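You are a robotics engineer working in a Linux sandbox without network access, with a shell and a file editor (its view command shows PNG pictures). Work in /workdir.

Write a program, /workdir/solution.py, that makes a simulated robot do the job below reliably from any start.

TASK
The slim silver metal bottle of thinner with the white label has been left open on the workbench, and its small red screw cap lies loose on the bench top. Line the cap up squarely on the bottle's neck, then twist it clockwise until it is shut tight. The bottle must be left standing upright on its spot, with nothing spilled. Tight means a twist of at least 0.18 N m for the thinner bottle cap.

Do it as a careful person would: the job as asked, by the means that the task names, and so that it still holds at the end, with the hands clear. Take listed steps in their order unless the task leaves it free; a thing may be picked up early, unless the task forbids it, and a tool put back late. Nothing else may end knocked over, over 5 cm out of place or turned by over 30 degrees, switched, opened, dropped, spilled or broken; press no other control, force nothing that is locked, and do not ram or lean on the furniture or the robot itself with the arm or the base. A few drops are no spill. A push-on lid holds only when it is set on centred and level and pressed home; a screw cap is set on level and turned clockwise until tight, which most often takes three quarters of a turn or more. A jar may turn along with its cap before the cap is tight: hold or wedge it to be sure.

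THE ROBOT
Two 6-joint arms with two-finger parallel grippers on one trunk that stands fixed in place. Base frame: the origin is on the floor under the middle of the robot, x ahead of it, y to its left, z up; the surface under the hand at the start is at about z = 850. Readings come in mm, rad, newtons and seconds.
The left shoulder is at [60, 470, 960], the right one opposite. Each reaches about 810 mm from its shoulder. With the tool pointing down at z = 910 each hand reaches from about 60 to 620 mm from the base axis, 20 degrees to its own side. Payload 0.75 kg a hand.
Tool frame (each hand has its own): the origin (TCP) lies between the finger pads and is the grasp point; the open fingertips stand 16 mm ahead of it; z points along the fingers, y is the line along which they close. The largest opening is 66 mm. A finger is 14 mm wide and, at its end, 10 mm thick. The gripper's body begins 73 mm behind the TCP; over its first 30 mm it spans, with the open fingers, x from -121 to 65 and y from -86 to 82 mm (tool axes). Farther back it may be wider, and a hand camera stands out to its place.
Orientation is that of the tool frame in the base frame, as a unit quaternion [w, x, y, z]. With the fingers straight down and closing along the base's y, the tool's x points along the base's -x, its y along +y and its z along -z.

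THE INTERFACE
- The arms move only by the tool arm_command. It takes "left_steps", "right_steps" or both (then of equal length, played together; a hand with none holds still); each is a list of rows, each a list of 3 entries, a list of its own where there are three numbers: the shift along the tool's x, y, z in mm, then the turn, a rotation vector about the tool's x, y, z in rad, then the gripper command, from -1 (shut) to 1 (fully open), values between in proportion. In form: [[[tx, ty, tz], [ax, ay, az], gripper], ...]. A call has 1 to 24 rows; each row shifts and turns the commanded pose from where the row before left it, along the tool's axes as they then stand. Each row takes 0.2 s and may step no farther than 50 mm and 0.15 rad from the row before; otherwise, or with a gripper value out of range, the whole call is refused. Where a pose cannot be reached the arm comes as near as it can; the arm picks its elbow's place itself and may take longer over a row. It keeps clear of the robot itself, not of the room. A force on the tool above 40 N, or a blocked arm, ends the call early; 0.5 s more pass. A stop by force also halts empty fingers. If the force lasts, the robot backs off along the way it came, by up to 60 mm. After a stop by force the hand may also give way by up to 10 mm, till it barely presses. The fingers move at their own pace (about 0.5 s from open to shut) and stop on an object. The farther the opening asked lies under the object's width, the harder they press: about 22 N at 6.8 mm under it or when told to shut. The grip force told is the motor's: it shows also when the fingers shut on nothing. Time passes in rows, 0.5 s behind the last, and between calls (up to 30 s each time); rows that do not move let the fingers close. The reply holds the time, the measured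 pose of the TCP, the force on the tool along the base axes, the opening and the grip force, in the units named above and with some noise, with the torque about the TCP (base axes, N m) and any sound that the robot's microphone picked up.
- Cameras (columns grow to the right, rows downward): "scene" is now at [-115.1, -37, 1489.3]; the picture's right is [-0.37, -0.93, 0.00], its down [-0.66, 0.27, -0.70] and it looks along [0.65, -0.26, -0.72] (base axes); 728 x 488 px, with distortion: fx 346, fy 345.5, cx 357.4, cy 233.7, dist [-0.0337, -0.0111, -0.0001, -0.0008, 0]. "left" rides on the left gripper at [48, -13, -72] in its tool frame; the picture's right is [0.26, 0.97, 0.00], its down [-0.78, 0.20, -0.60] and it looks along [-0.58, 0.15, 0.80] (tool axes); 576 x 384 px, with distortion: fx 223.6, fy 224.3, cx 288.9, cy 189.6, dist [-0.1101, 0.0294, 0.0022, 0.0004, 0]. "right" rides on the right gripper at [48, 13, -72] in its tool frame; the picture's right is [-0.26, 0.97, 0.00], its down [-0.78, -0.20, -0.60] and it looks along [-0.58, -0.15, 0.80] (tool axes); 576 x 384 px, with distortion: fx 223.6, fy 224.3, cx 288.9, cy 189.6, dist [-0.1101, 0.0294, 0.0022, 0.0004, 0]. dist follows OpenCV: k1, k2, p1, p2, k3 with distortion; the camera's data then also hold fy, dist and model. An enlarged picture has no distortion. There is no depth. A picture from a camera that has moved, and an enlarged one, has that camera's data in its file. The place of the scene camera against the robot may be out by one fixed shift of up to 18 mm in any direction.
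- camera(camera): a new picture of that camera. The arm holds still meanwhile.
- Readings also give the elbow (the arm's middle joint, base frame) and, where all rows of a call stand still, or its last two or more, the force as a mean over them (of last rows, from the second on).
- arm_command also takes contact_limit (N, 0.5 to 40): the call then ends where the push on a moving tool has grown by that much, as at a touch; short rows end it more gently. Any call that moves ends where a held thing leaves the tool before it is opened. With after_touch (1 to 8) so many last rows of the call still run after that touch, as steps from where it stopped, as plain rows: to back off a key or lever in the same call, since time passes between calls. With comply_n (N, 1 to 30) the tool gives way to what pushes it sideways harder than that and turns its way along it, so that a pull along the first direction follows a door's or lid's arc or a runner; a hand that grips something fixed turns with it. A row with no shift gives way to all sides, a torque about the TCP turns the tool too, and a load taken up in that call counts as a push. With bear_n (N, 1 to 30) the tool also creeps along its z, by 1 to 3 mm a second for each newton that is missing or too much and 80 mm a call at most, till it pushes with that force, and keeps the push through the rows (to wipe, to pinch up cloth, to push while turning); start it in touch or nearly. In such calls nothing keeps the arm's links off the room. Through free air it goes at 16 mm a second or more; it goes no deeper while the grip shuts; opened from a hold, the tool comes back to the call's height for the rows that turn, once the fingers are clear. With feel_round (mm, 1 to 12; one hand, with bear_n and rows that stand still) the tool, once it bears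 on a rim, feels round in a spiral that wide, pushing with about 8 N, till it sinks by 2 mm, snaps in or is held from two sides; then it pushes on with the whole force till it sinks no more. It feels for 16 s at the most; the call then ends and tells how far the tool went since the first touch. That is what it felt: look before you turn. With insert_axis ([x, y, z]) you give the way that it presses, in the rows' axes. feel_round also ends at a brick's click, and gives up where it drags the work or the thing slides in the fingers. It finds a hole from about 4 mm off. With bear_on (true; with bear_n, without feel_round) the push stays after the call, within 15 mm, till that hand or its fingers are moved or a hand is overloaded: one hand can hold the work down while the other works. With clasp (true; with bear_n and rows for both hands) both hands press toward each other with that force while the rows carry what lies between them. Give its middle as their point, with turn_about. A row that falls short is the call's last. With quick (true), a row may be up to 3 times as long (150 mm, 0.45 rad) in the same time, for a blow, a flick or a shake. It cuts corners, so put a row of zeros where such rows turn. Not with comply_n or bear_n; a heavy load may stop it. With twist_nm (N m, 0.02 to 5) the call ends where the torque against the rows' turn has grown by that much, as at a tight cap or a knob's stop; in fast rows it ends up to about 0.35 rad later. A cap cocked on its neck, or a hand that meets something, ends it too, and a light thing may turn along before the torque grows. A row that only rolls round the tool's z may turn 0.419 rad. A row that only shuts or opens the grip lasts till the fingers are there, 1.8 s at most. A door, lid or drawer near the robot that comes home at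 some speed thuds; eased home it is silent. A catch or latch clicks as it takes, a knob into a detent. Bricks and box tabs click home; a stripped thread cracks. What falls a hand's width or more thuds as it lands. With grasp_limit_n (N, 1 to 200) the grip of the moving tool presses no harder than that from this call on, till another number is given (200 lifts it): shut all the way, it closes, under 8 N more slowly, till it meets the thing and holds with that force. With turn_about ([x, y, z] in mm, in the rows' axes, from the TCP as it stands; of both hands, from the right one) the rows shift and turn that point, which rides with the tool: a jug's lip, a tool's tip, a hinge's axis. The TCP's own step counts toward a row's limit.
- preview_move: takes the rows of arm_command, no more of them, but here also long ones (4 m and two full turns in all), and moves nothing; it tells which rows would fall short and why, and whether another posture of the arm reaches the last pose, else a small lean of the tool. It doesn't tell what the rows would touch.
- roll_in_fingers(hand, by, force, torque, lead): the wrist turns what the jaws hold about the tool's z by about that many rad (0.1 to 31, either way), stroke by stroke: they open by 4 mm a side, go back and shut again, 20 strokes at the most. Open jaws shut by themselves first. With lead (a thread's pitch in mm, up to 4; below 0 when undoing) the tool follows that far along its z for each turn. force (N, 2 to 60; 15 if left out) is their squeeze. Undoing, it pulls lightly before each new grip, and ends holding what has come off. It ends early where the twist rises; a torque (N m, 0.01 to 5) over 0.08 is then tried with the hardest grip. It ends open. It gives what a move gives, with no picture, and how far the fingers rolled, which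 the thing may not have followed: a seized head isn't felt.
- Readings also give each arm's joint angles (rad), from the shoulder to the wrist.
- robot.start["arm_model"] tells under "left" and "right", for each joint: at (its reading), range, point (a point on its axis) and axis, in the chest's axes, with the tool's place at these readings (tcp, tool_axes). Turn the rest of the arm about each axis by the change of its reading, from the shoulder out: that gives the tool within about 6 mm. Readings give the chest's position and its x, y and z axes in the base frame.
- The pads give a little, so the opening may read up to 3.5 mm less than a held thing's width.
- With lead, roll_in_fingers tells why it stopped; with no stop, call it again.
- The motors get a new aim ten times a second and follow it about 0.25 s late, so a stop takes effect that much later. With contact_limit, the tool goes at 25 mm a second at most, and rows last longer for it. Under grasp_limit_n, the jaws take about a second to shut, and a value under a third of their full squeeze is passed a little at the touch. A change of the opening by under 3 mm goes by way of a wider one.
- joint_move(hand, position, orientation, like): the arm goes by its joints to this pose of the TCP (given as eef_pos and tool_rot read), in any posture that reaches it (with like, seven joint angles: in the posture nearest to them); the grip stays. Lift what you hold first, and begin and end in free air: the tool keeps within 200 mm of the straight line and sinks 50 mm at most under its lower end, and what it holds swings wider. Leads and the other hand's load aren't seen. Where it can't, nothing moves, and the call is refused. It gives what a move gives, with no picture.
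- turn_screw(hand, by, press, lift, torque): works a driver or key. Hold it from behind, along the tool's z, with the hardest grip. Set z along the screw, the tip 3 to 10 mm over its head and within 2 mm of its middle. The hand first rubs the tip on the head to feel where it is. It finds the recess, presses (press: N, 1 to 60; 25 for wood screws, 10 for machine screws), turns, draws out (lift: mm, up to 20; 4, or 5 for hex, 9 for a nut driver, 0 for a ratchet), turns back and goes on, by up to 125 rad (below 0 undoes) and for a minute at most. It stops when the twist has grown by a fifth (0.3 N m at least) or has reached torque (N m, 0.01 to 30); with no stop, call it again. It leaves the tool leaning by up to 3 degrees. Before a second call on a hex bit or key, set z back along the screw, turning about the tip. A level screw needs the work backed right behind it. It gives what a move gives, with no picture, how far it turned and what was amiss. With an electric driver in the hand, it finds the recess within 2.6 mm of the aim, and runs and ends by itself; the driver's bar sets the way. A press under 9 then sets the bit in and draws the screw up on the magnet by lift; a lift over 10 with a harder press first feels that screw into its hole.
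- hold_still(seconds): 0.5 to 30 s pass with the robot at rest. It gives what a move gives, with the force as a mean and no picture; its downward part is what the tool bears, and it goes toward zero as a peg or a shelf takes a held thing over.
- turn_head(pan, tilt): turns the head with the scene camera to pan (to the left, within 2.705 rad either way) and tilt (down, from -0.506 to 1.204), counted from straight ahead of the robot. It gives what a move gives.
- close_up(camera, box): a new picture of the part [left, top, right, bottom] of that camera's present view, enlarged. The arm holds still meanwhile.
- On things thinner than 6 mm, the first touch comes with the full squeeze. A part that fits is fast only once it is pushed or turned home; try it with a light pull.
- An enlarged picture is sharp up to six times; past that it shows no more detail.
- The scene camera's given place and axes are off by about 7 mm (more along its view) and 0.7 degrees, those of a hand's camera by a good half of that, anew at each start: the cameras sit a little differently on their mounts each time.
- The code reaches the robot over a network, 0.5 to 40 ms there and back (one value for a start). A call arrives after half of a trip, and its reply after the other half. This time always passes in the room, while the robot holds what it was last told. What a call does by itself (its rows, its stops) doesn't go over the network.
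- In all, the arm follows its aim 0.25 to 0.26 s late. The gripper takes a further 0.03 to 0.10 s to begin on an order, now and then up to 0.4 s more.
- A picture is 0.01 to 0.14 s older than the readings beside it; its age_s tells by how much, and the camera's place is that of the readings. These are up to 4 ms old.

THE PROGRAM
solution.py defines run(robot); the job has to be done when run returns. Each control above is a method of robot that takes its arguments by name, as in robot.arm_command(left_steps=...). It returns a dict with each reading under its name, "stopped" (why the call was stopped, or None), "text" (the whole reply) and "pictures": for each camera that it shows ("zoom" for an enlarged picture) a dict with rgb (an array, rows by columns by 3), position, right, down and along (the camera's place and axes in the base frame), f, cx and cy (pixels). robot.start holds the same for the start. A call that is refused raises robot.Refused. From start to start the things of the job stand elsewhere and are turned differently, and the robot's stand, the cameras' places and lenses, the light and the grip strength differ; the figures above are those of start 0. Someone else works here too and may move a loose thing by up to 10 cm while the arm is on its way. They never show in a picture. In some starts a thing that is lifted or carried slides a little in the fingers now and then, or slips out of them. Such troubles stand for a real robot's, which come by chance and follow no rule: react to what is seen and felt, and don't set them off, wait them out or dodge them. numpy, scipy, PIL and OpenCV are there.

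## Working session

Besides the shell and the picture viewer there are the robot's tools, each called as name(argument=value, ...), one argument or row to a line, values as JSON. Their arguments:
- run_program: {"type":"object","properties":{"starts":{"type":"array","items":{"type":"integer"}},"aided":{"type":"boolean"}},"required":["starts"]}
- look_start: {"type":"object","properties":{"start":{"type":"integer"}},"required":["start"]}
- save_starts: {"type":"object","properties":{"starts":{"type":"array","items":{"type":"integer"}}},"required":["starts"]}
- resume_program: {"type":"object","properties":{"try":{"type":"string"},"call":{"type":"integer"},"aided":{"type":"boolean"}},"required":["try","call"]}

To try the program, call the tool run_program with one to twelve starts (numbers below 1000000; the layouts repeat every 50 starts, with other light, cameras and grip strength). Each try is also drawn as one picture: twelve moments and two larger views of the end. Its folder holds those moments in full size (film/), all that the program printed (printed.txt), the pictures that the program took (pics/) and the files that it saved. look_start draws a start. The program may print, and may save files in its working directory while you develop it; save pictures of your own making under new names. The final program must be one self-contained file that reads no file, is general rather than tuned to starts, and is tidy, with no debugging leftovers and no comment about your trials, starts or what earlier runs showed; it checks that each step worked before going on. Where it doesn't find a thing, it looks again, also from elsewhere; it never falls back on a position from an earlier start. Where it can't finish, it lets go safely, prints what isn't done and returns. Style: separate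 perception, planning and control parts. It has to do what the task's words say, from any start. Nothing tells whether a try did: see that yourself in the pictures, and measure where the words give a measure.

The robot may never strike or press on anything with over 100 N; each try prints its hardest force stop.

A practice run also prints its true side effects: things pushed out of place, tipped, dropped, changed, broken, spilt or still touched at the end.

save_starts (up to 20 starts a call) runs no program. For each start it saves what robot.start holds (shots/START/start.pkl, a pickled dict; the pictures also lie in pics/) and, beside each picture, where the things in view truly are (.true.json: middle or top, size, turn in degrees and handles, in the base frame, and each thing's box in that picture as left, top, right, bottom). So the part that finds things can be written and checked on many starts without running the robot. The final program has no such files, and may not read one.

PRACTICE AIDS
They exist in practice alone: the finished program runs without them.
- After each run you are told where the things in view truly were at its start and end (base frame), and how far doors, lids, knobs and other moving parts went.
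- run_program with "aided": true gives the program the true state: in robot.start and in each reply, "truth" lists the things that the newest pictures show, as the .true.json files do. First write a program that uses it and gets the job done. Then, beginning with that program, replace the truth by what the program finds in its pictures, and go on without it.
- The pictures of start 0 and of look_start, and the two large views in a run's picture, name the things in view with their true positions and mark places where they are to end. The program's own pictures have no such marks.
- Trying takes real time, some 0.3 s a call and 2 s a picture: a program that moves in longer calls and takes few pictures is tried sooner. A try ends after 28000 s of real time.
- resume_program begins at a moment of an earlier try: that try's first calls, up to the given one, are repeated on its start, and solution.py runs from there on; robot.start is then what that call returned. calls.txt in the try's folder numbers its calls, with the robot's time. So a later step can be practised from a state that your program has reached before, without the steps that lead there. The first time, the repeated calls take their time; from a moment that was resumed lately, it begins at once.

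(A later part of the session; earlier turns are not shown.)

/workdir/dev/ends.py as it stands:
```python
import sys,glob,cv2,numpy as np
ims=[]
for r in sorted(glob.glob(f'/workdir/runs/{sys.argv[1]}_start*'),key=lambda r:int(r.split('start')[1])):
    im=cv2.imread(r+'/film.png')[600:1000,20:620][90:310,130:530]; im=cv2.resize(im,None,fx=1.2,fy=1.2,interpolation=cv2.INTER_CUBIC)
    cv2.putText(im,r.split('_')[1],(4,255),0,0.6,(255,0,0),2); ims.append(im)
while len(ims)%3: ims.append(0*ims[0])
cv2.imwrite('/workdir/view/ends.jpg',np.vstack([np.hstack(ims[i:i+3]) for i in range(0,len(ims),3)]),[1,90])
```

```bash
cd /workdir; md5sum solution.py runs/03[2-7]_start*/solution.py | cut -c1-32 | sort | uniq -c; echo slid: $(grep -l 'slid in the fingers' runs/03[2-7]_start*/printed.txt | wc -l); grep -h -v 'Done\|slid in' runs/03[2-7]_start*/printed.txt | sort | uniq -c; grep -ho 'at 0\.[0-9]* N' runs/03[2-7]_start*/printed.txt | sort | sed -n '1p;$p'; python3 dev/ends.py 036; cp view/ends.jpg view/a.jpg; python3 dev/ends.py 037
```

```text
     51 9d8d572eb050024e92b0af91ba6a8775
slid: 17
      1 Setting the bottle down: the bottle is not where it was expected.
      1 Trying again: the left arm fell short: stopped in row 1 (left hand): the held thing left the tool; the commanded pose is now the measured one.
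at 0.27 N
at 0.35 N
```

View /workdir/view/a.jpg

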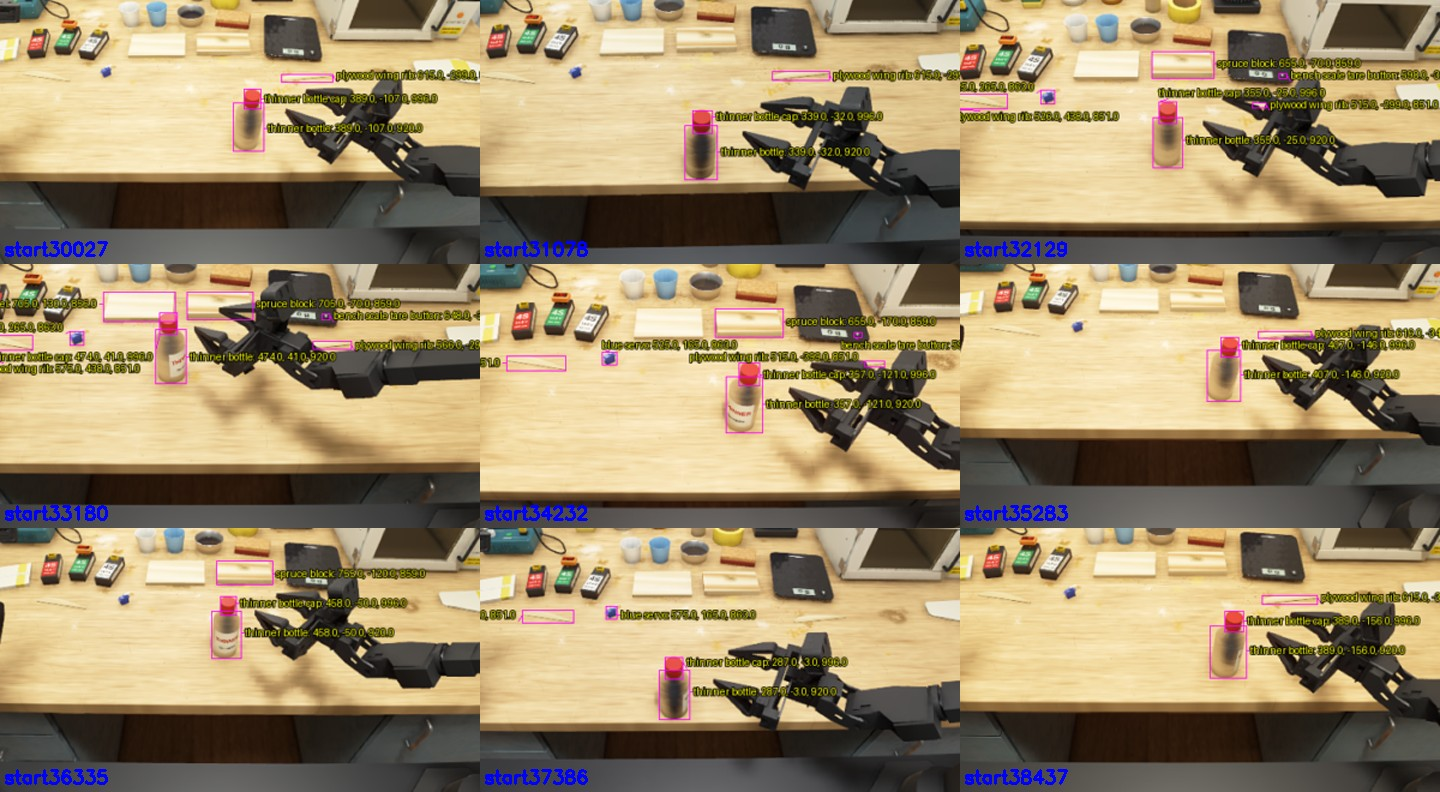

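View /workdir/view/ends.jpg

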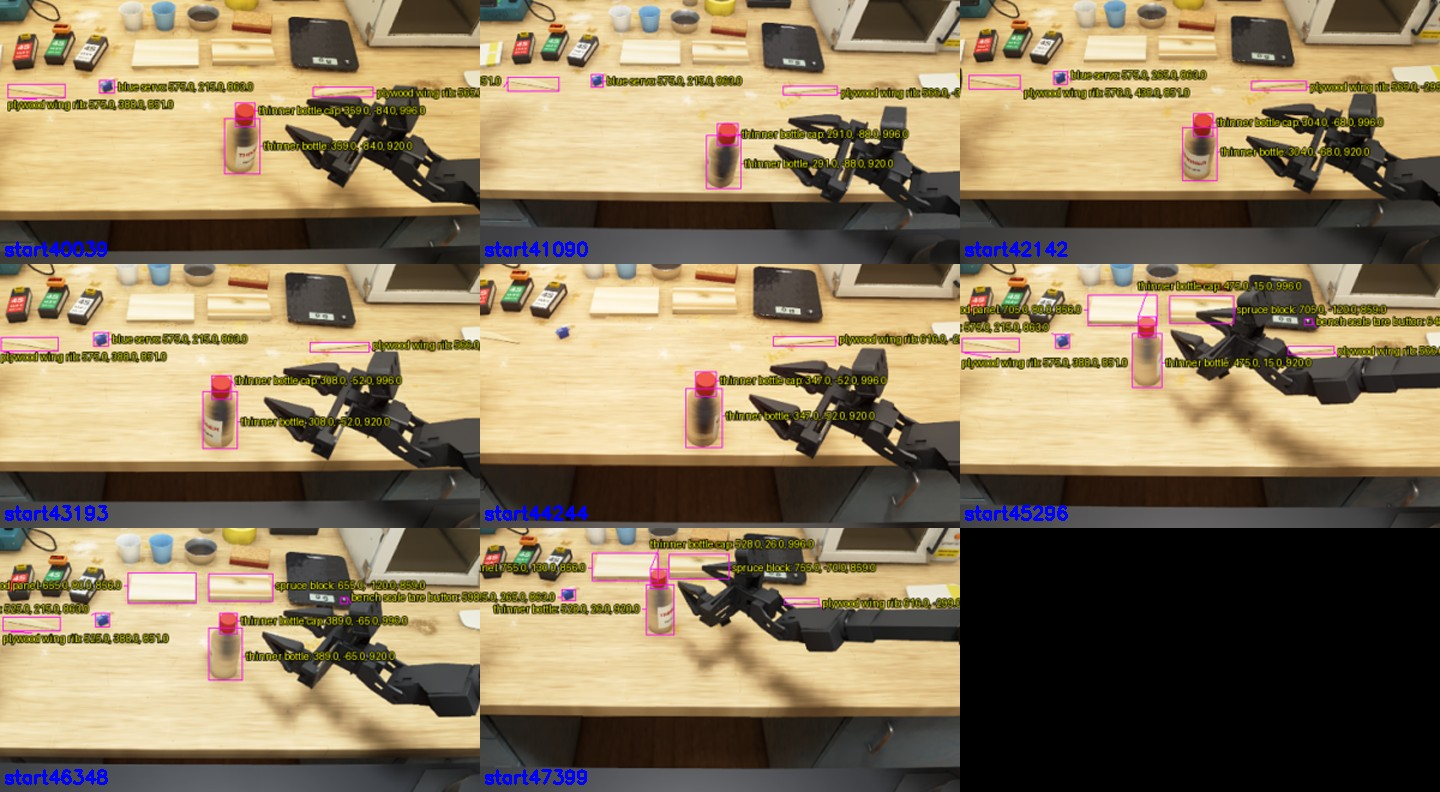

